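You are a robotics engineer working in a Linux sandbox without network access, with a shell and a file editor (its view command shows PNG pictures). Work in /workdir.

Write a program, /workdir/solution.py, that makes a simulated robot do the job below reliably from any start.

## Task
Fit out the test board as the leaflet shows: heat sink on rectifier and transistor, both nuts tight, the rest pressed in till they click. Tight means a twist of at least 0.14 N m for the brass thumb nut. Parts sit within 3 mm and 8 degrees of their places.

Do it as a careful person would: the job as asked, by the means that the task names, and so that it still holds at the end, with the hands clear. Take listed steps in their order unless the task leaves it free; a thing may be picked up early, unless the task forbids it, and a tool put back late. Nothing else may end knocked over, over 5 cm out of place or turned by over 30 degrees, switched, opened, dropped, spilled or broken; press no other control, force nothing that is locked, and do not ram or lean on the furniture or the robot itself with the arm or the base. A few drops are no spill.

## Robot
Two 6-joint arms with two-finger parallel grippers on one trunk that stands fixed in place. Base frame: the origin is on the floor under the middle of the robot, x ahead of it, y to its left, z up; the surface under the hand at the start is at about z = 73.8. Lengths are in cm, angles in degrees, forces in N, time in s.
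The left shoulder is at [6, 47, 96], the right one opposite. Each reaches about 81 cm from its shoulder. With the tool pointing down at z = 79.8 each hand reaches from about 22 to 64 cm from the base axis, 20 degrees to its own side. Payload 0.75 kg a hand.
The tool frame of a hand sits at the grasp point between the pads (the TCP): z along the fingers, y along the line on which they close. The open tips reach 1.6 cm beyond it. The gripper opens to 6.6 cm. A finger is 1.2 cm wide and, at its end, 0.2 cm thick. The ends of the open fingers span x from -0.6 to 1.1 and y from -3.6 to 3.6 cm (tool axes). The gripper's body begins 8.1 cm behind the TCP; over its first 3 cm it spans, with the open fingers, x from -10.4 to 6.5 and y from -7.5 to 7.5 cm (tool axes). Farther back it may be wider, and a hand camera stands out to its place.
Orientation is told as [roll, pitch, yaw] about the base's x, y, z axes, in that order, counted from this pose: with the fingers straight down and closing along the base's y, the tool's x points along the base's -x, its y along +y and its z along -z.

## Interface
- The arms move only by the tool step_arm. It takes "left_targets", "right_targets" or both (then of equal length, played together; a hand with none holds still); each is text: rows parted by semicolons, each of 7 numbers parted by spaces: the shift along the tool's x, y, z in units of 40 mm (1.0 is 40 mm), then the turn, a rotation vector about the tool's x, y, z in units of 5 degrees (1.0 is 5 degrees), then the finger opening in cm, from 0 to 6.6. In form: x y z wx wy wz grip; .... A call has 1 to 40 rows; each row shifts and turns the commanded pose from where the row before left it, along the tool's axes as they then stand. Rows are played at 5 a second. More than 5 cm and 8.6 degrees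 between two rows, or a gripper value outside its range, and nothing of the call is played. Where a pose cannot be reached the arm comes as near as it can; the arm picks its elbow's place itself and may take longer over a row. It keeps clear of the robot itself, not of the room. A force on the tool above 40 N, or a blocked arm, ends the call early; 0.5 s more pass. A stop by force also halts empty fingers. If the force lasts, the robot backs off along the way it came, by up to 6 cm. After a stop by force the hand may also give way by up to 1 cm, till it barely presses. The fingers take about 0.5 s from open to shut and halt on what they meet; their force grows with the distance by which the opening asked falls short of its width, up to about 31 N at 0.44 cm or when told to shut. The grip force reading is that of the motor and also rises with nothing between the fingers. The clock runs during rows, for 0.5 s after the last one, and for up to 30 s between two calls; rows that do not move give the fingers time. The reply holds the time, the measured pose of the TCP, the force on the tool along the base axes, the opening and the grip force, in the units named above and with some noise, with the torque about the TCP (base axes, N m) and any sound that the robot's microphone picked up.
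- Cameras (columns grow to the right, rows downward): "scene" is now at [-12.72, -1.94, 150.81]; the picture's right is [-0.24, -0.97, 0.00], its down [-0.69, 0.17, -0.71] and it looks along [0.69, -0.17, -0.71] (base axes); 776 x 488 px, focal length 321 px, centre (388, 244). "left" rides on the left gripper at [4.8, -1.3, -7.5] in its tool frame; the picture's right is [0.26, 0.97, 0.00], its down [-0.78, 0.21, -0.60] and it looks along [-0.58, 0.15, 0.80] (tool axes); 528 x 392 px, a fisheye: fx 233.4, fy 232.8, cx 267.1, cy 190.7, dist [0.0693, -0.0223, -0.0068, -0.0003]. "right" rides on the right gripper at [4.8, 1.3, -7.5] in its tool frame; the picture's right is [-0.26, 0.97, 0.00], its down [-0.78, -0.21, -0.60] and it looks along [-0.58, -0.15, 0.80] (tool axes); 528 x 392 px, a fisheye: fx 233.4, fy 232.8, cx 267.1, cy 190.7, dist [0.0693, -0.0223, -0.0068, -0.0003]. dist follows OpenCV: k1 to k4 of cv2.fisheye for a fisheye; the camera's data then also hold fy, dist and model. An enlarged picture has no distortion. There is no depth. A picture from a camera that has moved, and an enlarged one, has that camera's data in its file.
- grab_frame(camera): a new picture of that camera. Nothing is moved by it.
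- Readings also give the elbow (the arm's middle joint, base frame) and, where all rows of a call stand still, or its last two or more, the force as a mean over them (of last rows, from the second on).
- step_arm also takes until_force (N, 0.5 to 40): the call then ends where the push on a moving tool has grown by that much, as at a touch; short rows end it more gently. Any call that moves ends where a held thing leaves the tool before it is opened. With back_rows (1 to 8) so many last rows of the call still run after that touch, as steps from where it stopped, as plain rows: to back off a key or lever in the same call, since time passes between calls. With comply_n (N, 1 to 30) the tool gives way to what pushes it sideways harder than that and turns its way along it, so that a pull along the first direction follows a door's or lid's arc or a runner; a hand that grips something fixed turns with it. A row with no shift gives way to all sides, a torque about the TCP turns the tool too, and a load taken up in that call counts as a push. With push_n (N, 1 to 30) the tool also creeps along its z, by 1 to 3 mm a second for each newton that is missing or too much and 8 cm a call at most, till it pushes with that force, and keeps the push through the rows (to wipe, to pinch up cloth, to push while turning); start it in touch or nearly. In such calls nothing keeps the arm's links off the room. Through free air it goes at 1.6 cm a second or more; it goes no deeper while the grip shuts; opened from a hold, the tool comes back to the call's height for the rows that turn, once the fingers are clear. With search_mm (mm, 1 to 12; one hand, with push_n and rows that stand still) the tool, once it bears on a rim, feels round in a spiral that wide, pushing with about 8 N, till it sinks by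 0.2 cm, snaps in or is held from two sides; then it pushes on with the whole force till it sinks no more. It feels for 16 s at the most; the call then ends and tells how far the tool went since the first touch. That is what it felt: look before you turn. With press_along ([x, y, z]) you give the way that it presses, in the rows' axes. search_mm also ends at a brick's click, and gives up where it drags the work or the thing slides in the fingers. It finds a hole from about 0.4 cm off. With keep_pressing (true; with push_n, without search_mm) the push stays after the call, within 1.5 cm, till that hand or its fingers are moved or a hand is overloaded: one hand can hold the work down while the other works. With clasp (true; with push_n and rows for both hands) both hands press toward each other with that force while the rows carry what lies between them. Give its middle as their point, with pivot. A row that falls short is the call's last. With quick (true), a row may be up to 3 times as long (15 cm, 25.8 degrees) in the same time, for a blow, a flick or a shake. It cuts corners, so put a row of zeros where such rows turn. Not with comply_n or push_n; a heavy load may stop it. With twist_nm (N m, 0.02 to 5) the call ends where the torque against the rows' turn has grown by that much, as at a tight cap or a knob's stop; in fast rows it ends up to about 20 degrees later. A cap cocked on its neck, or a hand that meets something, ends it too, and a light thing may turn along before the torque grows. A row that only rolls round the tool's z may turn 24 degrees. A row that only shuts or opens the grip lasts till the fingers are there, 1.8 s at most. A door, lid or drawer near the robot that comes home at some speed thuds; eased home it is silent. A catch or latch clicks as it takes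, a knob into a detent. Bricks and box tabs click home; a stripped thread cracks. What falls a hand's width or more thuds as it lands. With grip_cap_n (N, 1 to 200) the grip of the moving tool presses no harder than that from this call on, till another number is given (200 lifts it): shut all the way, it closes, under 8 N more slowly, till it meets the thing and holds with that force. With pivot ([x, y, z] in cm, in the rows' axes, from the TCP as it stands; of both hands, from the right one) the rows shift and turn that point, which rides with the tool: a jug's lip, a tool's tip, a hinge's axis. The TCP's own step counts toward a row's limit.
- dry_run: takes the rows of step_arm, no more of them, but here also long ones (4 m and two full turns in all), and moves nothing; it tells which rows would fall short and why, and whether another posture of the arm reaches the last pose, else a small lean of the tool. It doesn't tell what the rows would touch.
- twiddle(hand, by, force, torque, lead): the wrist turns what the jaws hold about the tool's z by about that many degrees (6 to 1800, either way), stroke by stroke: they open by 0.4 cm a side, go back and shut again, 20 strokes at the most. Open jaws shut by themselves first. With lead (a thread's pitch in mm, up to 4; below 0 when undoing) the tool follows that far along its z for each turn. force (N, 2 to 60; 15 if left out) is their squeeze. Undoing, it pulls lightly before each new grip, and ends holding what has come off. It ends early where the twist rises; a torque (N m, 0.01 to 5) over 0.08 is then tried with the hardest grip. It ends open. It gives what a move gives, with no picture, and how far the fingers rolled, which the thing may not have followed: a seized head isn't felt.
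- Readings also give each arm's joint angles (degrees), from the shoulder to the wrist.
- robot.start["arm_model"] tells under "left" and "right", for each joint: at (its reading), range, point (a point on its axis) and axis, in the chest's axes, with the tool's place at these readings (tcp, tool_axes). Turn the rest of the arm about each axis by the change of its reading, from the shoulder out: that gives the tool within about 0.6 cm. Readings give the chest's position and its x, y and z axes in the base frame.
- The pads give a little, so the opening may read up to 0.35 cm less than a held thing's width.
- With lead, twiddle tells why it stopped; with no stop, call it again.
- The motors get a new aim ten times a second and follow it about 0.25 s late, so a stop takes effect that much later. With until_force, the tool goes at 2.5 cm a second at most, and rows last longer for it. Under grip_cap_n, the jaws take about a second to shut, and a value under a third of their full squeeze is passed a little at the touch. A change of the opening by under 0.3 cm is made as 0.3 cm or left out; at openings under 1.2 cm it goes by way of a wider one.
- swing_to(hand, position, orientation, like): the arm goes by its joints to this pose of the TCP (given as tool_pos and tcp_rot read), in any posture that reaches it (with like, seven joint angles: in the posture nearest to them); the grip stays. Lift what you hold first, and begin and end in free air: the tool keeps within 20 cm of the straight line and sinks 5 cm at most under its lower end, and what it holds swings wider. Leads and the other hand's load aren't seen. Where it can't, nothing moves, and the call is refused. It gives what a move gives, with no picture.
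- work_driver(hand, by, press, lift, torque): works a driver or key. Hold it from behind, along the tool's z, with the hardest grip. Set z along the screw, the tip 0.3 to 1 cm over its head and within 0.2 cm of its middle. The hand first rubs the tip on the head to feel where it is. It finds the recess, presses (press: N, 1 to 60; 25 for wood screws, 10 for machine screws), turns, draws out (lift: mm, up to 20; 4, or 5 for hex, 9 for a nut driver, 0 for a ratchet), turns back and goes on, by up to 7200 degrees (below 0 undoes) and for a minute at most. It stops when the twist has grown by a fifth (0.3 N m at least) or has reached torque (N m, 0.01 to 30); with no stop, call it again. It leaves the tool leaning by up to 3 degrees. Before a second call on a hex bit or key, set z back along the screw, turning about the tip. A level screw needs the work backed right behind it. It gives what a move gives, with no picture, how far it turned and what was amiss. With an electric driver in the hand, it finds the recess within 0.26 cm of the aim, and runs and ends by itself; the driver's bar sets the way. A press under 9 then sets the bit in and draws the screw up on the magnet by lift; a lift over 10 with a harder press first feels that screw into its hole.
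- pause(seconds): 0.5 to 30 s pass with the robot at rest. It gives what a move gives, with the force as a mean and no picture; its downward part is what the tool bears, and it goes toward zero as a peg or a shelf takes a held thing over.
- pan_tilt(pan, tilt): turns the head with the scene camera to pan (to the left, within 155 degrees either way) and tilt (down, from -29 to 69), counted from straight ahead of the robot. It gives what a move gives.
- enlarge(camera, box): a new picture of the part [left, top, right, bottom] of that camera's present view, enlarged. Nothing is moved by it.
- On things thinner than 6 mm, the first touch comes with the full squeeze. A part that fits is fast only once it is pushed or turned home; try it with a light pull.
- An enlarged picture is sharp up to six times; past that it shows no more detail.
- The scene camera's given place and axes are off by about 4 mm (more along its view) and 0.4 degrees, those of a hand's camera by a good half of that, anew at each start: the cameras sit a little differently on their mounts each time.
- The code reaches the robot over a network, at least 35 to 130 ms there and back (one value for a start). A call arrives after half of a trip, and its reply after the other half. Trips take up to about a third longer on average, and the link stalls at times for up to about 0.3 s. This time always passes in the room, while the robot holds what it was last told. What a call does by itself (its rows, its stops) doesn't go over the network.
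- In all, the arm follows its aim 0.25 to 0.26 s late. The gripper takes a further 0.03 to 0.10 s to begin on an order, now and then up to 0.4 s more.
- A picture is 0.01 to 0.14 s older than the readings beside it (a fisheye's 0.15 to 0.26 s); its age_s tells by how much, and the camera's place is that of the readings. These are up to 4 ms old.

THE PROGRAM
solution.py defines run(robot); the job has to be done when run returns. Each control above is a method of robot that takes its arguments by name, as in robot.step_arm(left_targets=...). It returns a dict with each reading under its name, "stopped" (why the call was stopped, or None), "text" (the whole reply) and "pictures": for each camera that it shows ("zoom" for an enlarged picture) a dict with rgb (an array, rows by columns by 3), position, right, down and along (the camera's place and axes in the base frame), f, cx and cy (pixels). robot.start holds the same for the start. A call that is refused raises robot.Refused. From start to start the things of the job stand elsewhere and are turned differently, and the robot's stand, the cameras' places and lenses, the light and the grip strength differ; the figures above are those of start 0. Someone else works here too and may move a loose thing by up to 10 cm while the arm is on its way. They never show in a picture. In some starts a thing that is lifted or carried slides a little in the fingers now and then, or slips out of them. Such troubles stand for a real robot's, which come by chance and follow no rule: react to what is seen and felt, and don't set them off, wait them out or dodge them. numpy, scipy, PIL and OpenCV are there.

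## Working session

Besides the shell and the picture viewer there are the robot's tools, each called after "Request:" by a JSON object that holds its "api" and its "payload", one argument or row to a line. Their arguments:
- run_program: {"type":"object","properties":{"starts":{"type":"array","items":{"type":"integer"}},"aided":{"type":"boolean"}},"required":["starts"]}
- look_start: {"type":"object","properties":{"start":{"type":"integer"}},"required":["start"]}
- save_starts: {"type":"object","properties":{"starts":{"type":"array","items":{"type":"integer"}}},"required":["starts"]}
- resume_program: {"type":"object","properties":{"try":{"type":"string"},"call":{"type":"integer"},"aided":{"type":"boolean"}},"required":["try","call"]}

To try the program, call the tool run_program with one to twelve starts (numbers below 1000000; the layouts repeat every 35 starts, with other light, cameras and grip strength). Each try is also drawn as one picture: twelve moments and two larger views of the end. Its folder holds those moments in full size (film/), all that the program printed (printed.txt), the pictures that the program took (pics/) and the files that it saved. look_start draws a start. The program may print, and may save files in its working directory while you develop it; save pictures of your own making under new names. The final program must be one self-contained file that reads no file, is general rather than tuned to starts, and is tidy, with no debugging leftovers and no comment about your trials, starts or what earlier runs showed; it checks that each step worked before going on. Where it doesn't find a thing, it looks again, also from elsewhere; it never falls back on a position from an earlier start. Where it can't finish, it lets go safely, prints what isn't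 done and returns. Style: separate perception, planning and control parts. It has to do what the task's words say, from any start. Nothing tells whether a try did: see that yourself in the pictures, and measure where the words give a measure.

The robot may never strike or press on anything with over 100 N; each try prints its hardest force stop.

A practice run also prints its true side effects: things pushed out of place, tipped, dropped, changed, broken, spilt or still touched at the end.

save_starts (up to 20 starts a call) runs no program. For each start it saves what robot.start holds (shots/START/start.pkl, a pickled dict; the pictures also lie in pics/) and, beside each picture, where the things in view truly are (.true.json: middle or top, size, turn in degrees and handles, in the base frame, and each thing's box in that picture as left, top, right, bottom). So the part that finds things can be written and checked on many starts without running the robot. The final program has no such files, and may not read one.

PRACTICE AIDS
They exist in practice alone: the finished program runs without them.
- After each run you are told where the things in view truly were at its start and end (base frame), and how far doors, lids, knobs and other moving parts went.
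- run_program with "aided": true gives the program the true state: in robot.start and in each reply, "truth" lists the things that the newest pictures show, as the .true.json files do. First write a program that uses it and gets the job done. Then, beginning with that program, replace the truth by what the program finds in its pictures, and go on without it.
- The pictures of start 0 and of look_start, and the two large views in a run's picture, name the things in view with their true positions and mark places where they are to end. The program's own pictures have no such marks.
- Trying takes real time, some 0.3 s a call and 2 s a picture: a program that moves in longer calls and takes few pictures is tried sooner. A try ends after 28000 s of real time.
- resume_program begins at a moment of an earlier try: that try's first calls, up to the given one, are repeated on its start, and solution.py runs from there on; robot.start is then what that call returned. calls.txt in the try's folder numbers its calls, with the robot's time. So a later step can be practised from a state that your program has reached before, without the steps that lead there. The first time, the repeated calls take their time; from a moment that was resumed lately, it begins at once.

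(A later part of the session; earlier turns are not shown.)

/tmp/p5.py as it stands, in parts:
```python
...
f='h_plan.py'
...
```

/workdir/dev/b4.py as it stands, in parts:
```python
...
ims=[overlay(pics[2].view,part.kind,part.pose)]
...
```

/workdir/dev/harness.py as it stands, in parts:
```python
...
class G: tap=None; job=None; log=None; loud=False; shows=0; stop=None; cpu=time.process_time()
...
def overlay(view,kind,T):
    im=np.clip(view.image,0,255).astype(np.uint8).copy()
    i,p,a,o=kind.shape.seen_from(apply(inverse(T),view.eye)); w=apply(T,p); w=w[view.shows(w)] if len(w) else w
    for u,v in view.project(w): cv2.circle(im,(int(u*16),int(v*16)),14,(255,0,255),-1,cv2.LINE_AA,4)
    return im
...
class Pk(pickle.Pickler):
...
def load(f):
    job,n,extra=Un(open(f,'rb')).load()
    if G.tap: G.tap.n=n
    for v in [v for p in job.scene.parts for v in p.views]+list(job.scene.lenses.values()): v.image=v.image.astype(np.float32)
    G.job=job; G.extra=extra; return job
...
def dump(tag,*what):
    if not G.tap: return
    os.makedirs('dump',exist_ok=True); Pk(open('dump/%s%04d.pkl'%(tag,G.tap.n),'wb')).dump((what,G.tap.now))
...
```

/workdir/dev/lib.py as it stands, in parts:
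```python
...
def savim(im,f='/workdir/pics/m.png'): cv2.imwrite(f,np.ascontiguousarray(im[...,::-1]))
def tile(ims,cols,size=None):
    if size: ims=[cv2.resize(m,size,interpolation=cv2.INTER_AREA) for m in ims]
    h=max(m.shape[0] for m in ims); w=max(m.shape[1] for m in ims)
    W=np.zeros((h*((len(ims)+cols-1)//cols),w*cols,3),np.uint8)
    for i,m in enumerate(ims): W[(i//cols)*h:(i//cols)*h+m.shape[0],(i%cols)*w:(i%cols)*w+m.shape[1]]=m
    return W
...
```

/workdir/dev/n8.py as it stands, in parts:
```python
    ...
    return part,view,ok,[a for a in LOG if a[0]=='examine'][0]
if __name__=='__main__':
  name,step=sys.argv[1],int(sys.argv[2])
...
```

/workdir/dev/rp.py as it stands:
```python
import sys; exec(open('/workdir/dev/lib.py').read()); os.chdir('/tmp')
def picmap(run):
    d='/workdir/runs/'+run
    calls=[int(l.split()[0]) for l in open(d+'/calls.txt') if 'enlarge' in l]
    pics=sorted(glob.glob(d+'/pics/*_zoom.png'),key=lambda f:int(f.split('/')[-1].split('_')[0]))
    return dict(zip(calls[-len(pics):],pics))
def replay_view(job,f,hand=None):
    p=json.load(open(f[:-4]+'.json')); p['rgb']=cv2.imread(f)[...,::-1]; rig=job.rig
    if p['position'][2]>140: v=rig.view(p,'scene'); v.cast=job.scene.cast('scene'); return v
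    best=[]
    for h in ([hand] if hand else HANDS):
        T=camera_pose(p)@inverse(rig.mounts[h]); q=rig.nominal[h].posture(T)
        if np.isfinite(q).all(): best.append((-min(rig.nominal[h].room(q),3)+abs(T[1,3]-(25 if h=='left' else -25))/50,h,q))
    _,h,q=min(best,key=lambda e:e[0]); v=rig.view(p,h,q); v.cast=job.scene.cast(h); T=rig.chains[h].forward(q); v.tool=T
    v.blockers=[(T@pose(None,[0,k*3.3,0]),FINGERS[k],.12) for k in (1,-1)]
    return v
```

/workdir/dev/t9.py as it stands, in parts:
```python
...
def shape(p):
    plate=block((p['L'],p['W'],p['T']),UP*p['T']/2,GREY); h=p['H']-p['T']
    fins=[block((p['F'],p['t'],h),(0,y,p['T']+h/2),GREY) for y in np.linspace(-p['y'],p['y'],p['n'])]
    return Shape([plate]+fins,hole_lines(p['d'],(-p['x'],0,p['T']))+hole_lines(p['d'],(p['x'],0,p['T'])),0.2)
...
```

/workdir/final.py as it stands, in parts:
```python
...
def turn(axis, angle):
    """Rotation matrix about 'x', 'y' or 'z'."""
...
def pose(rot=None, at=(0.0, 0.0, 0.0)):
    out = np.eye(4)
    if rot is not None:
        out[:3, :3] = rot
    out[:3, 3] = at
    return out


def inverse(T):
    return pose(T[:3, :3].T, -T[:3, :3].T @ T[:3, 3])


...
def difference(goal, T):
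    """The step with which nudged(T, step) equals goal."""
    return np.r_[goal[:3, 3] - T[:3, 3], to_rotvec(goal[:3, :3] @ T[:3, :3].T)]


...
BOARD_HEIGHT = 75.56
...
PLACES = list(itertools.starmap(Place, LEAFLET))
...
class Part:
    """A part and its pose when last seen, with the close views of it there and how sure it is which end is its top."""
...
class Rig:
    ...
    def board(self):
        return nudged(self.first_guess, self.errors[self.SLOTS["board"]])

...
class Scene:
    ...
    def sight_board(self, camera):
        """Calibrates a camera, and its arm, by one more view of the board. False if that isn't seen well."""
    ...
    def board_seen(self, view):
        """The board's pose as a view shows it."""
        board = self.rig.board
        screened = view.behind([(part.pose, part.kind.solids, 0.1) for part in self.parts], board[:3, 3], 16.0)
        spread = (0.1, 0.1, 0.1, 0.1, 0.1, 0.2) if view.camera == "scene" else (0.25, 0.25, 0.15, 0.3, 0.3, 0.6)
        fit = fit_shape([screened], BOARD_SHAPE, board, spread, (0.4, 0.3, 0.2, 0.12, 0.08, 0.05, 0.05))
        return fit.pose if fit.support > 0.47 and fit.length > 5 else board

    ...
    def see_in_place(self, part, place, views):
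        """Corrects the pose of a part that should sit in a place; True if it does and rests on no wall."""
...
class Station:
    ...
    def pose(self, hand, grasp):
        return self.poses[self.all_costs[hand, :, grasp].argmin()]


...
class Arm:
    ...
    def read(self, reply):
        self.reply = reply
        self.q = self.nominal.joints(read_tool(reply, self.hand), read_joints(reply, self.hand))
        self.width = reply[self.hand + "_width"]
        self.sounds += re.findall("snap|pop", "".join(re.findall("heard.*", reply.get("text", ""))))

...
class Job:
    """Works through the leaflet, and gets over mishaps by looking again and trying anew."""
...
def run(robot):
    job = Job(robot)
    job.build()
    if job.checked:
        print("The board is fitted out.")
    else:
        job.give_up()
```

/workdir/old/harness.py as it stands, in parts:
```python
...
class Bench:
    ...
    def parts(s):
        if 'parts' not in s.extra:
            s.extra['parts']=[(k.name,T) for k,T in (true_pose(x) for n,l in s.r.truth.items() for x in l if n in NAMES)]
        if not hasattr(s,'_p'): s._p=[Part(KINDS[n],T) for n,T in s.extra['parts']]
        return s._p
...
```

View /workdir/pics/m.png

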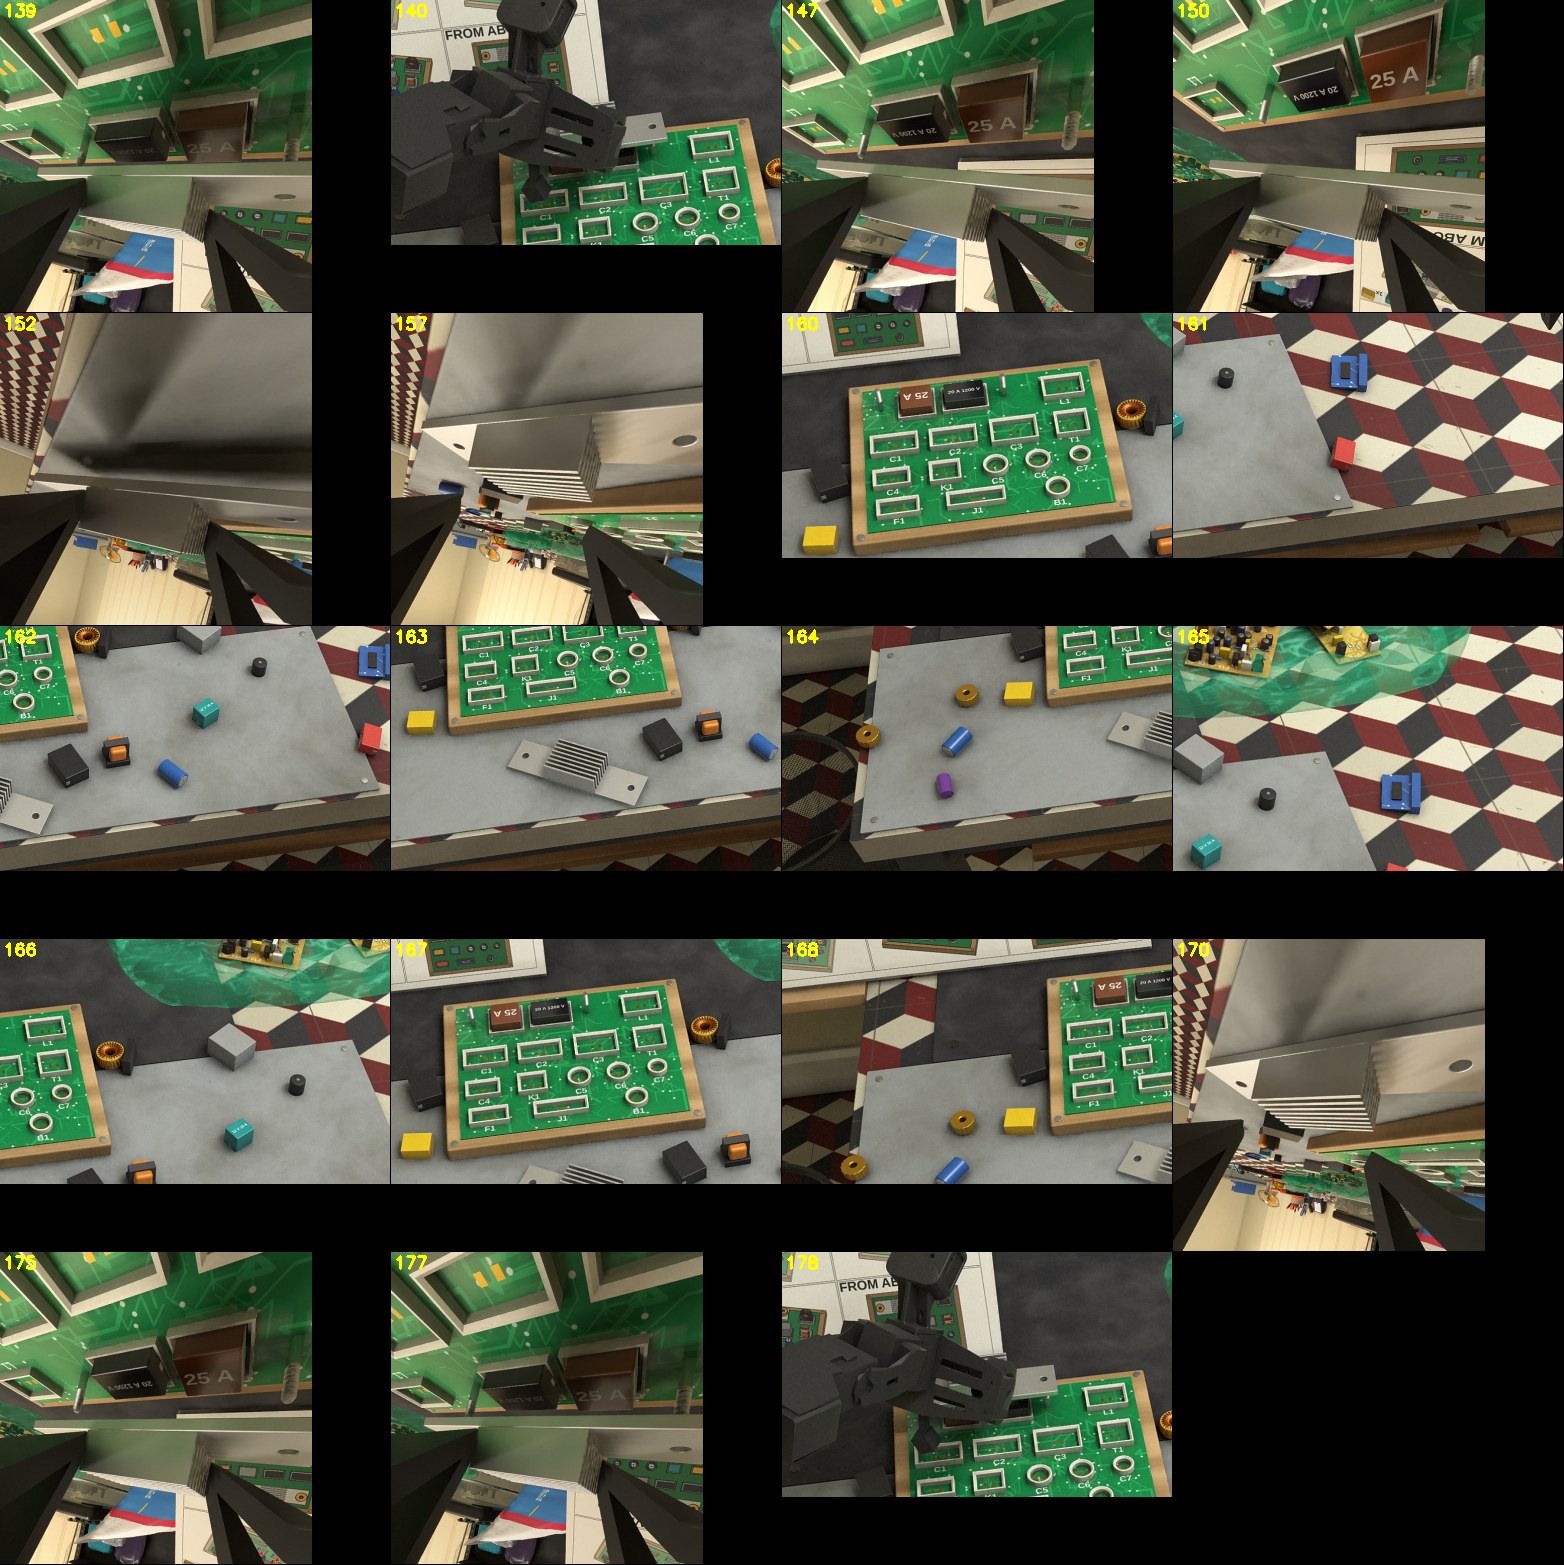

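```bash
cd /workdir && python - <<'E'
import glob,cv2,numpy as np
d='/workdir/runs/059_start1520'
calls=[int(l.split()[0]) for l in open(d+'/calls.txt') if 'enlarge' in l]
pics=sorted(glob.glob(d+'/pics/*_zoom.png'),key=lambda f:int(f.split('/')[-1].split('_')[0]))
m=dict(zip(calls[-len(pics):],pics)); ims=[]
for n in (186,189,200,211,435,437):
    im=cv2.imread(m[n]); s=min(520/im.shape[1],420/im.shape[0]); im=cv2.resize(im,None,fx=s,fy=s,interpolation=cv2.INTER_AREA)
    t=np.zeros((421,521,3),np.uint8); t[:im.shape[0],:im.shape[1]]=im; cv2.putText(t,str(n),(3,16),0,0.55,(0,255,255),2); ims.append(t)
cv2.imwrite('pics/m.png',np.vstack([np.hstack(ims[:3]),np.hstack(ims[3:])]))
E
cat dev/b4.py | head -30; cat dev/recal.py | head -30; sed -n 1,125p src/f_rig.py
```

```text
exec(open('/workdir/dev/rp.py').read())
G.loud=True
job=load('/workdir/runs/055_start1311/cp87.pkl'); sc=job.scene; m=picmap('054_start1311')
print([(p.kind.name) for p in sc.parts if p.place])
sc.parts=[p for p in sc.parts if p.kind.name!='heat sink']
B=job.rig.board[:3,3]
pts=[B+(x,y,-1.0) for x in (-14.0,0.0) for y in (-42.0,-22.0,-2.0,18.0)]
pics=[Features(replay_view(job,m[104+i]),pt) for i,pt in enumerate(pts)]
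t=time.time(); sc.search(pics); print('plain',sc.missing(),time.time()-t)
if sc.missing(): sc.search(pics,anyhow=True); print(time.time()-t)
part=sc.loose(KINDS['heat sink'])[0]; print(part.pose,part.centre)
ims=[overlay(pics[2].view,part.kind,part.pose)]
for n in (113,115,117):
    v=replay_view(job,m[n],'left')
    try: sc.examine(part,v)
    except Mishap as e: print(e)
    print(part.centre,part.support,part.leaning,angle_between(part.pose[:3,2],UP)); ims.append(overlay(v,part.kind,part.pose))
savim(tile(ims,2))
# recalibrate the stored runs with the present board model
exec(open('/workdir/dev/lib.py').read())
np.set_printoptions(precision=2)
S0=Rig.SPREAD.copy(); tot={}
for s in STARTS:
    d=f'012_start{s}'; rig,c=loadrun(d); T=rig.board
    rig.sightings=[]; V=[mkview(rig,rec) for rec in loadviews(d) if rec[0]=='board']
    for v in V:
        f=fit_shape([v],BOARD_SHAPE,T,[1,1,1,5,5,5],(.4,.3,.3,.2,.12,.08,.05,.05))
        if f.support>.5: rig.add(v,f)
    for sb in (.001,.3,.1):
        rig.SPREAD=S0.copy(); rig.SPREAD[36:]=sb; rig.solve(6)
        r=np.array([difference(rig.camera(n,q)@rel,rig.board) for n,q,rel,w in rig.sightings if n!='scene'])
        tot.setdefault(sb,[]).append(np.r_[r.std(0),sum((m@m) for m,_ in map(rig.misfit,rig.sightings))/len(r)])
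    print(s,len(rig.sightings),rig.board[:3,3],rig.errors[24:].round(1),rig.mount('left')[:3,3],rig.mount('right')[:3,3])
    c['rig']=(rig.errors,rig.first_guess,rig.sightings); pickle.dump(c,open(f'/workdir/runs/{d}/cal2.pkl','wb'))
np.set_printoptions(precision=3)
for k,v in tot.items(): print(k,np.mean(v,0))


# =============================================================================================
# Perception: calibration of arms and cameras against the board
# =============================================================================================

def read_joints(reply, hand):
    return np.delete(np.array(reply[hand + "_joint angles"], float), 2)


def read_tool(reply, hand):
    return tool_pose(reply[hand + "_tool_pos"], reply[hand + "_tcp_rot"])


class Rig:
    """The board's pose and the errors of joint zeros and camera mounts that explain all views of it."""

    SLOTS = {"board": slice(0, 6), "scene": slice(6, 12), "left": slice(12, 18), "right": slice(18, 24)}
    ZEROS = {"left": slice(24, 30), "right": slice(30, 36)}
    BASES = {"left": slice(36, 39), "right": slice(39, 42)}
    SPREAD = np.r_[5, 5, 0.02, 0.02, 0.02, 5, [0.3] * 3, [0.3] * 3, [0.13, 0.13, 0.13, 0.2, 0.2, 0.2] * 2,
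                   [1.0, 0.6, 0.7, 3.0, 3.0, 3.0] * 2, [0.1] * 6]
    SLACK = np.array([0.04, 0.05, 0.06, 0.15, 0.15, 0.3])

    def __init__(self, start):
        chest = np.array(start["chest position"], float)
        self.nominal = {hand: Chain(start["arm_model"][hand], chest) for hand in HANDS}
        self.chains = {hand: Chain(start["arm_model"][hand], chest) for hand in HANDS}
        self.mounts = {hand: pose(read_tool(start, hand)[:3, :3].T @ camera_pose(start["pictures"][hand])[:3, :3],
                                  CAMERA_PLACES[hand]) for hand in HANDS}
        self.errors = np.zeros(len(self.SPREAD))
        self.first_guess = None
        self.sightings = []

    @property
    def board(self):
        return nudged(self.first_guess, self.errors[self.SLOTS["board"]])

    def mount(self, hand):
        return nudged(self.mounts[hand], self.errors[self.SLOTS[hand]])

    def camera(self, name, reading):
        """True pose of a camera."""
        if name == "scene":
            return reading @ nudged(np.eye(4), self.errors[self.SLOTS["scene"]])
        return self.chains[name].forward(reading) @ self.mount(name)

    def view(self, picture, name, joints=None):
        """A picture as a view from where the camera truly is; a hand's camera needs its arm's joint readings."""
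        view = View(picture, name, joints)
        view.pose = self.camera(name, view.reading)
        return view

    def add(self, view, fit):
        """Takes in a fit of the board to a view."""
        spread = np.linalg.inv(0.15 * fit.information + np.eye(6) * 1e-3)
        spread += np.diag([0.015, 0.015, 0.015, 0.06, 0.06, 0.04]) ** 2
        if view.camera != "scene":
            slack = self.chains[view.camera].jacobian(view.reading, fit.pose[:3, 3]) * self.SLACK
            spread += slack @ slack.T
        whiten = np.linalg.inv(np.linalg.cholesky(spread))
        self.sightings.append((view.camera, view.reading, inverse(view.pose) @ fit.pose, whiten))

    def misfit(self, sighting):
        """Whitened disagreement of a sighting with the estimate, and its change with each error."""
        name, reading, relative, whiten = sighting
        camera = self.camera(name, reading)
        seen = camera @ relative
        slope = np.zeros((6, len(self.SPREAD)))
        slope[:, self.SLOTS["board"]] = -np.eye(6)
        axes = reading[:3, :3] if name == "scene" else self.chains[name].forward(reading)[:3, :3]
        swing = np.radians(np.cross(axes.T, seen[:3, 3] - camera[:3, 3])).T
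        slope[:, self.SLOTS[name]] = np.block([[axes, swing], [np.zeros((3, 3)), axes]])
        if name != "scene":
            slope[:, self.ZEROS[name]] = self.chains[name].jacobian(reading, seen[:3, 3])
            slope[:3, self.BASES[name]] = np.eye(3)
        return whiten @ difference(seen, self.board), whiten @ slope

    def solve(self, rounds=4):
        """Updates the estimate; sightings that disagree with the rest count for little."""
        for count in range(rounds):
            normal, pull = np.diag(self.SPREAD ** -2.0), -self.errors / self.SPREAD ** 2
            for miss, slope in map(self.misfit, self.sightings):
                trust = 1.0 if count == 0 and len(self.sightings) < 12 else 1 / (1 + miss @ miss / 30)
                normal += trust * slope.T @ slope
                pull -= trust * slope.T @ miss
            self.errors += np.linalg.solve(normal, pull)
            self.correct_chains()

    def correct_chains(self):
        for hand, chain in self.chains.items():
            chain.zeros = self.errors[self.ZEROS[hand]]
            chain.shoulder = self.nominal[hand].shoulder + self.errors[self.BASES[hand]]


def rectified(view, T, size, scale):
    """What a view shows of the plane z = 0 of a frame, around its origin, and where it shows it."""
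    xs, ys = np.meshgrid(*[(np.arange(round(length * scale)) - round(length * scale) / 2) / scale for length in size])
    points = apply(T, np.stack([xs, ys, np.zeros_like(xs)], -1))
    shown = view.shows(points[::4, ::4].reshape(-1, 3)).reshape(points[::4, ::4].shape[:2])
    return sample(view.image, view.project(points)), cv2.resize(shown.astype(np.float32), xs.shape[::-1])


def search_board(view, T, leeway, angles):
    """Slides and turns the pattern of white socket walls on green to where it best matches a view."""
    scale, size = 8, np.array([24.0, 20.0])
    image, shown = rectified(view, shifted(T, UP * 0.5), size + 2 * np.asarray(leeway), scale)
    red, green, blue = np.ascontiguousarray(image.transpose(2, 0, 1))
    thin = np.clip(cv2.morphologyEx(red, cv2.MORPH_TOPHAT, np.ones((7, 7))) / 100, 0, 1)
    walls = thin * shown * cv2.dilate(((green > 1.3 * red) & (green > 1.1 * blue)).astype(np.uint8), np.ones((7, 7)))
    walls = cv2.GaussianBlur(walls, (0, 0), 1.5) - cv2.GaussianBlur(walls, (0, 0), 6)
    best = None
    for angle in angles:
        pattern = np.zeros((size[::-1] * scale).astype(int), np.float32)
        for place in SOCKETS:
            corners = (place.rim(0.17, 0.0) @ turn("z", angle).T)[:, :2] + size / 2
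            cv2.polylines(pattern, [np.int32(corners * scale * 16)], True, 1, 2, cv2.LINE_8, 4)
        _, score, _, at = cv2.minMaxLoc(cv2.matchTemplate(walls, pattern, cv2.TM_CCORR))
        if best is None or score > best[0]:
            best = score, angle, np.array(at) / scale - leeway
    return T @ pose(turn("z", best[1]), (*best[2], 0.0))
```

View /workdir/pics/m.png

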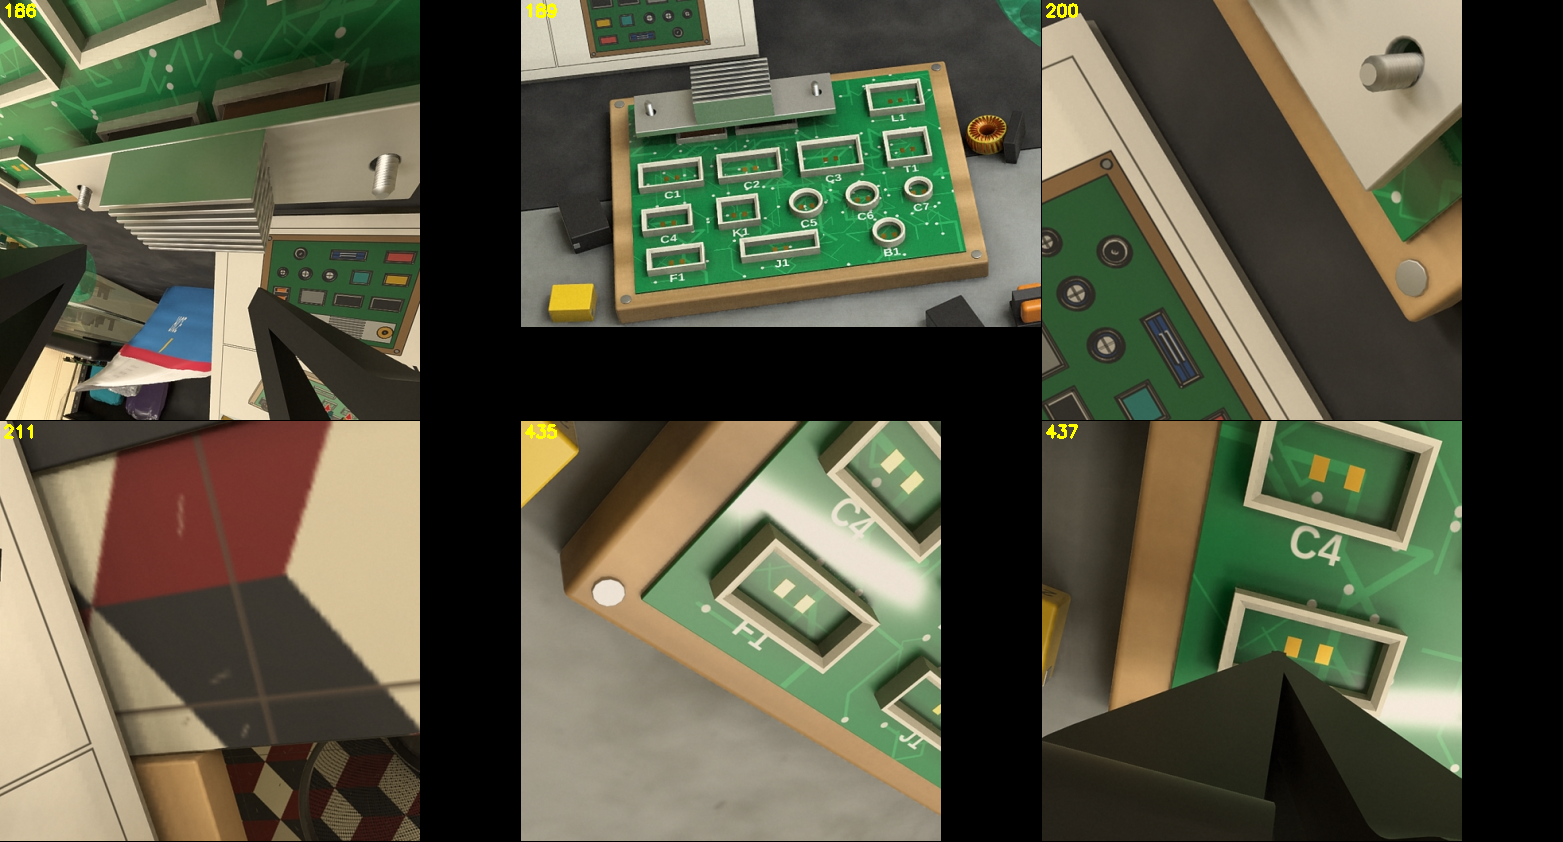

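Request:
{"api": "save_starts", "payload": {
  "starts": [1520]
}}

```text
shots/1520: start.pkl, pics/000_scene.true.json, pics/000_right.true.json, pics/000_left.true.json
```

```bash
cd /workdir && sed -n 1,200p src/d_view.py; ls shots/1520; grep -n "enlarge" runs/059_start1520/calls.txt | head -20 | awk '{printf "%s ", $1}'
```

```text
# =============================================================================================
# Perception: pictures, and fitting a shape's edges to them
# =============================================================================================

def sample(image, pixels):
    """Interpolated colours at an array of (column, row) places."""
    flat = np.asarray(pixels, np.float32).reshape(-1, 2)
    count = len(flat)
    flat = np.vstack([flat, np.zeros((-count % 256 + 256 * (count == 0), 2), np.float32)]).reshape(-1, 256, 2)
    values = cv2.remap(image, flat, None, cv2.INTER_LINEAR, borderMode=cv2.BORDER_REPLICATE)
    return values.reshape(-1, *image.shape[2:])[:count].reshape(*np.shape(pixels)[:-1], *image.shape[2:])


def camera_pose(picture):
    left, _, right = np.linalg.svd(np.column_stack([picture[k] for k in ("right", "down", "along")]))
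    return pose(left @ right, picture["position"])


class View:
    """A picture with its lens and the camera's pose, and the bodies known to stand in its way.

    reading is what the robot told of that pose: joint angles for a hand, the pose itself for the head.
    """

    def __init__(self, picture, camera="scene", reading=None):
        self.image = cv2.GaussianBlur(picture["rgb"].astype(np.float32), (0, 0), 0.7)
        self.pose = camera_pose(picture)
        self.camera, self.reading = camera, self.pose if reading is None else reading
        self.focal = np.array([picture["f"], picture.get("fy", picture["f"])], float)
        self.centre = np.array([picture["cx"], picture["cy"]], float) - 0.5
        self.bend = np.array(picture["dist"], float) if picture.get("model") == "fisheye" else None
        self.size = np.array(self.image.shape[1::-1])
        self.blockers, self.cast = [], np.ones(3)

    def balanced(self, tones):
        """Tones without the camera's colour cast; what is clipped stays so."""
        return np.stack([np.interp(tones[..., i], (0, 200, 255), (0, min(200 / cast, 250), 255))
                         for i, cast in enumerate(self.cast)], -1).astype(np.float32)

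    @property
    def eye(self):
        return self.pose[:3, 3]

    def within(self, frame):
        """The same view, told in another frame."""
        other, back = copy.copy(self), inverse(frame)
        other.pose = back @ self.pose
        other.blockers = [(back @ T, solids, grow) for T, solids, grow in self.blockers]
        return other

    def behind(self, bodies, point, radius):
        """The same view with those of some more bodies in its way that may hide a ball around a point.

        Each body is given by its pose, its solids and a margin.
        """
        other, ray = copy.copy(self), unit(point - self.eye)
        other.blockers, distance = list(self.blockers), norm(point - self.eye)
        for T, solids, grow in bodies:
            offsets = apply(T, [solid.middle for solid in solids]) - self.eye
            along = np.clip(offsets @ ray, 0, distance)
            gaps = np.linalg.norm(offsets - along[:, None] * ray, axis=1) - radius * along / distance
            near = [solid for solid, gap in zip(solids, gaps) if gap < solid.reach + grow]
            other.blockers += [(T, near, grow)] if near else []
        return other

    def project(self, points):
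        local = (np.asarray(points, float) - self.eye) @ self.pose[:3, :3]
        if self.bend is None:
            return self.centre + self.focal * local[..., :2] / np.maximum(local[..., 2:], 1e-3)
        off = np.maximum(np.linalg.norm(local[..., :2], axis=-1, keepdims=True), 1e-9)
        angle = np.minimum(np.arctan2(off, local[..., 2:]), 1.45)
        angle = angle * np.polyval(np.r_[self.bend[::-1], 1.0], angle ** 2)
        return self.centre + self.focal * local[..., :2] / off * angle

    def shows(self, points, border=3):
        """Which points fall inside the picture with no known body in front."""
        points = np.atleast_2d(points)
        pixels = self.project(points)
        inside = ((pixels > border) & (pixels < self.size - 1 - border)).all(1)
        inside &= unit(points - self.eye) @ self.pose[:3, 2] > (0.2 if self.bend is None else 0.6)
        inside[inside] = self.unblocked(points[inside])
        return inside

    def unblocked(self, points):
        free = np.ones(len(points), bool)
        for T, solids, grow in self.blockers:
            back = inverse(T)
            local, eye = apply(back, points), apply(back, self.eye)
            for solid in solids:
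                free[free] = ~solid.hides(local[free], eye, -grow)
        return free


class EdgeSearch:
    """Colour steps found across the edges that a shape, at a given pose, would show in a view."""

    def __init__(self, view, shape, T, reach):
        index, points, across, outline = shape.seen_from(apply(inverse(T), view.eye))
        world = apply(T, points)
        keep = view.shows(world) if len(world) else np.zeros(0, bool)
        self.view, self.index, self.points, self.outline = view, index[keep], points[keep], outline[keep]
        world, across = world[keep], across[keep] @ T[:3, :3].T
        self.pixels = view.project(world)
        along = (view.project(world + 0.01 * shape.tangents[self.index] @ T[:3, :3].T) - self.pixels) / 0.01
        outward = (view.project(world + 0.01 * across) - self.pixels) / 0.01
        self.normals = unit(along)[:, ::-1] * [1, -1]
        self.scale = (self.normals * outward).sum(1)
        self.normals *= np.where(self.scale < 0, -1.0, 1.0)[:, None]
        self.scale = np.maximum(np.abs(self.scale), 1.0)
        self.lengths = shape.lengths[self.index] * np.linalg.norm(along, axis=1) / self.scale
        self.blur = shape.radii[self.index] * np.where(self.outline, 0.25, 0.6)
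        self.stride = np.maximum(0.7, self.scale * reach / 18)
        self.offsets = np.arange(-21, 22) * self.stride[:, None]
        line = self.pixels[:, None] + self.offsets[..., None] * self.normals[:, None]
        side = unit(along)[:, None] * np.clip(0.04 * self.scale, 0.8, 3.0)[:, None, None]
        self.colours = sum(sample(view.image, line + k * side) for k in (-1, 0, 1)) / 3
        tones = np.log(self.colours + 25.0)
        steps = np.zeros_like(tones)
        steps[:, 2:-2] = (tones[:, :-4] + 2 * tones[:, 1:-3] - 2 * tones[:, 3:-1] - tones[:, 4:]) / 3
        self.strength = np.linalg.norm(steps, axis=2)
        graded = shape.graded[self.index]
        drop = np.zeros_like(self.strength)
        drop[:, 1:-1] = (self.colours[:, :-2, 0] - self.colours[:, 2:, 0]) / 160
        self.strength[graded] = np.maximum(drop[graded], 0)

    def crosswise(self):
        """For each point how much its edge runs across the main direction of all edges, from 0 to 1."""
        doubled = (self.normals @ (1, 1j)) ** 2
        return np.sin(np.angle(doubled * np.conj(self.lengths @ doubled)) / 2) ** 2

    def nearest(self, reach):
        """For each point the offset (pixels) of the likeliest step, and how clear it is (0 to 1)."""
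        s = self.strength
        peak = np.zeros_like(s, bool)
        peak[:, 3:-3] = (s[:, 3:-3] >= s[:, 2:-4]) & (s[:, 3:-3] > s[:, 4:-2])
        width = np.maximum(self.scale * reach * 0.6, 1.0)[:, None]
        merit = peak * s / (s + 0.15) * np.exp(-0.5 * (self.offsets / width) ** 2)
        rows, best = np.arange(len(s)), np.clip(merit.argmax(1), 1, s.shape[1] - 2)
        a, b, c = s[rows, best - 1], s[rows, best], s[rows, best + 1]
        fraction = np.clip(0.5 * (a - c) / np.minimum(a - 2 * b + c, -1e-6), -0.5, 0.5)
        clear = (merit[rows, best] > 0) * b ** 2 / (b ** 2 + 0.06 ** 2)
        return self.offsets[rows, best] + fraction * self.stride, clear


class Fit:
    """A pose fitted to pictures.

    support is the share of the visible edge length that was found, cross_support that across the edges' main direction.
    """

    def __init__(self, T, prior, information=np.zeros((6, 6)), length=0.0, support=0.0, cross_support=0.0):
        self.pose, self.information, self.length = T, information, length
        self.support, self.cross_support = support, cross_support
        self.covariance = np.linalg.inv(prior + 0.3 * information)


def fit_shape(views, shape, T, spread, reaches=(0.3, 0.2, 0.12, 0.08, 0.05, 0.05), expected=None, pivot=None):
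    """Moves a shape till its edges lie on colour steps.

    spread holds the six standard deviations (cm, degrees) by which the pose may differ from the
    expected one, turning about a pivot; reaches are the widths searched, round by round.
    """
    expected = T if expected is None else expected
    at_pivot = np.eye(6)
    if pivot is not None:
        at_pivot[:3, 3:] = np.radians(np.cross(np.eye(3), pivot - expected[:3, 3])).T
    prior = at_pivot.T @ np.diag(1.0 / np.asarray(spread, float) ** 2) @ at_pivot
    result = Fit(T, prior)
    for reach in reaches:
        found = []
        for view in views:
            search = EdgeSearch(view, shape, T, reach)
            offset, clear = search.nearest(reach)
            found.append((search, search.pixels + offset[:, None] * search.normals, clear))
        lengths = np.concatenate([search.lengths for search, _, _ in found])
        if lengths.sum() < 0.5:
            return Fit(T, prior)
        for _ in range(3):
            information, pull, hits = np.zeros((6, 6)), np.zeros(6), []
            for search, targets, clear in found:
                world = apply(T, search.points)
                pixels = search.view.project(world)
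                miss = ((targets - pixels) * search.normals).sum(1) / search.scale
                slope = np.column_stack([((search.view.project(world + 0.01 * axis) - pixels) * search.normals).sum(1)
                                         for axis in np.eye(3)]) / (0.01 * search.scale[:, None])
                rows = np.hstack([slope, np.radians(np.cross(world - T[:3, 3], slope))])
                noise = np.hypot(np.maximum(0.012, 0.35 / search.scale), search.blur)
                trust = clear * search.lengths / (1 + (miss / np.maximum(reach / 3, 1.5 * noise)) ** 2) ** 2
                information += rows.T @ (rows * (trust / noise ** 2)[:, None])
                pull += rows.T @ (trust / noise ** 2 * miss)
                hits.append(clear * (np.abs(miss) < np.maximum(0.045, 3 * noise)))
            T = nudged(T, np.linalg.solve(information + prior, pull + prior @ difference(expected, T)))
        crossing = lengths * np.concatenate([search.crosswise() for search, _, _ in found]) + 1e-9
        result = Fit(T, prior, information, lengths.sum(), *(np.average(np.concatenate(hits), weights=weights)
                                                             for weights in (lengths, crossing)))
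    return result

pics
start.pkl
6:6 8:8 10:10 12:12 14:14 16:16 18:18 21:21 24:24 26:26 28:28 30:30 32:32 34:34 37:37 39:39 40:40 41:41 42:42 43:43 
```

```bash
cd /workdir && cat > dev/b14.py <<'E'
exec(open('/workdir/dev/rp.py').read())
import types
def rebuilt(run,board):
    start=pickle.load(open('/workdir/shots/%s/start.pkl'%run.split('start')[1],'rb'))
    job=Job(types.SimpleNamespace(start=start,Refused=KeyError)); G.job=job; sc=job.scene; m=picmap(run); rig=job.rig
    rig.first_guess=pose(turn('z',-90),(*board,BOARD_HEIGHT))
    L=[l.split() for l in open('/workdir/runs/%s/calls.txt'%run)]; ns=sorted(m); hand='scene'; sw=0
    for n in ns:
        if n+1 in m and n+2 in m: break
        p=json.load(open(m[n][:-4]+'.json'))
        if p['position'][2]<140: hand='right' if hand=='right' or hand=='left' and n-last>2 and n>20 and L[n-3][3]!='enlarge' and n-last>2 and sw else 'left'
        if hand=='left' and n>=21: sw=1
        last=n
        if hand=='scene': sc.look=lambda *a:replay_view(job,m[n]); ok=sc.sight_board('scene')
        else:
            h='left' if n<HAND_SWITCH else 'right'; sc.look=lambda *a:replay_view(job,m[n],h); ok=sc.sight_board(h)
    del sc.look
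    return job,m
HAND_SWITCH=23
if __name__=='__main__':
    job,m=rebuilt('059_start1520',(58.3,0.2)); rig=job.rig; sc=job.scene; print(len(rig.sightings),rig.board[:3,3],rig.errors[24:36])
    for pl in PLACES[:3]:
        p=Part(pl.kind,rig.board@pl.pose,9.); p.place=pl if pl.step<3 else None; sc.parts.append(p)
    Pk(open('/workdir/dev/j1520.pkl','wb')).dump((types.SimpleNamespace(rig=rig,parts=sc.parts,greys=sc.greys),0,None))
    G.loud=True; hs=sc.parts[2]
    v1=replay_view(job,m[186],'left'); v2=replay_view(job,m[189]); views=[(v,sc.board_seen(v)) for v in (v1,v2)]
    for v,b in views: print('board',difference(b,rig.board))
    ims=[]
    for vs in (views,views[:1],views[1:]):
        hs.pose=rig.board@PLACES[2].pose; print(sc.see_in_place(hs,PLACES[2],vs)); T=inverse(rig.board)@hs.pose
        ims+=[overlay(v,hs.kind,b@T) for v,b in vs]
    savim(tile(ims,2))
E
OMP_NUM_THREADS=1 python dev/b14.py; cat dev/lib.py | head -30
```

```text
15 [58.43  0.23 75.56] [-0.43  0.26 -0.57  1.21  0.23  0.87  0.82  0.22 -0.11 -1.53 -0.77 -3.38]
board [0.00 0.00 0.00 0.00 0.00 0.00]
board [ 0.13  0.01 -0.12 -0.01 -0.01  0.01]
0 in place? heat sink 0 [0.84] [0.92] [ 0.08 -0.22  0.13 -0.23 -0.53 -0.28]
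True
0 in place? heat sink 0 [0.86] [0.87] [ 0.08  0.10 -0.01  0.56 -0.35  0.14]
True
0 in place? heat sink 0 [0.97] [0.97] [ 0.09  0.04 -0.09  0.81 -0.21  0.14]
True
import glob,os,pickle,json,time
for _f in sorted(glob.glob("/workdir/src/*.py"))+["/workdir/dev/harness.py"]:
    exec(compile(open(_f).read(),_f,'exec'))
np.set_printoptions(suppress=True,linewidth=200)
def draw(view,items,sc=2,crop=None):
    im=cv2.resize(np.clip(view.image,0,255).astype(np.uint8),None,fx=sc,fy=sc,interpolation=cv2.INTER_CUBIC)
    for shape,T,col in items:
        i,p,a,o=shape.seen_from(apply(inverse(T),view.eye))
        w=apply(T,p); w=w[view.shows(w)] if len(w) else w
        for u,v in (view.project(w)+0.5)*sc-0.5: cv2.circle(im,(int(u*16),int(v*16)),12,col,-1,cv2.LINE_AA,4)
    return im
def savim(im,f='/workdir/pics/m.png'): cv2.imwrite(f,np.ascontiguousarray(im[...,::-1]))
def tile(ims,cols,size=None):
    if size: ims=[cv2.resize(m,size,interpolation=cv2.INTER_AREA) for m in ims]
    h=max(m.shape[0] for m in ims); w=max(m.shape[1] for m in ims)
    W=np.zeros((h*((len(ims)+cols-1)//cols),w*cols,3),np.uint8)
    for i,m in enumerate(ims): W[(i//cols)*h:(i//cols)*h+m.shape[0],(i%cols)*w:(i%cols)*w+m.shape[1]]=m
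    return W
def Q(r,h): return np.delete(np.array(r[h+'_joint angles'],float),2)
NAMES={'bridge rectifier':'rectifier','power transistor':'transistor','long heat sink':'heat sink','choke coil':'choke','black box capacitor':'black capacitor','grey box capacitor':'grey capacitor','small transformer':'transformer','yellow box capacitor':'yellow capacitor','plug-in relay':'relay','blue can capacitor':'blue can','purple can capacitor':'purple can','fuse carrier':'fuse carrier','control card':'control card','round buzzer':'buzzer','brass thumb nut':'nut'}
def true_pose(x,sign=1):
    k=KINDS[NAMES[x['name']]]; R=turn('z',x['yaw'])@turn('x',sign*x['tilt'])
    return k,pose(R,np.array(x['centre'])-R@k.middle)
def loadrig(s):
    rig=Rig(pickle.load(open(f'/workdir/shots/{s}/start.pkl','rb'))); rig.errors,rig.first_guess=pickle.load(open(f'/workdir/dev/rig{s}.pkl','rb'))
    rig.errors=np.r_[rig.errors,np.zeros(42-len(rig.errors))]; rig.correct_chains()
    return rig
STARTS=[0,1,2,3,7,8,10,11,14,16]
def loadrun(d,cp='cal2'):
    c=pickle.load(open(f'/workdir/runs/{d}/{cp}.pkl','rb')); rig=Rig(c['start']); rig.errors,rig.first_guess,rig.sightings=c['rig']
```

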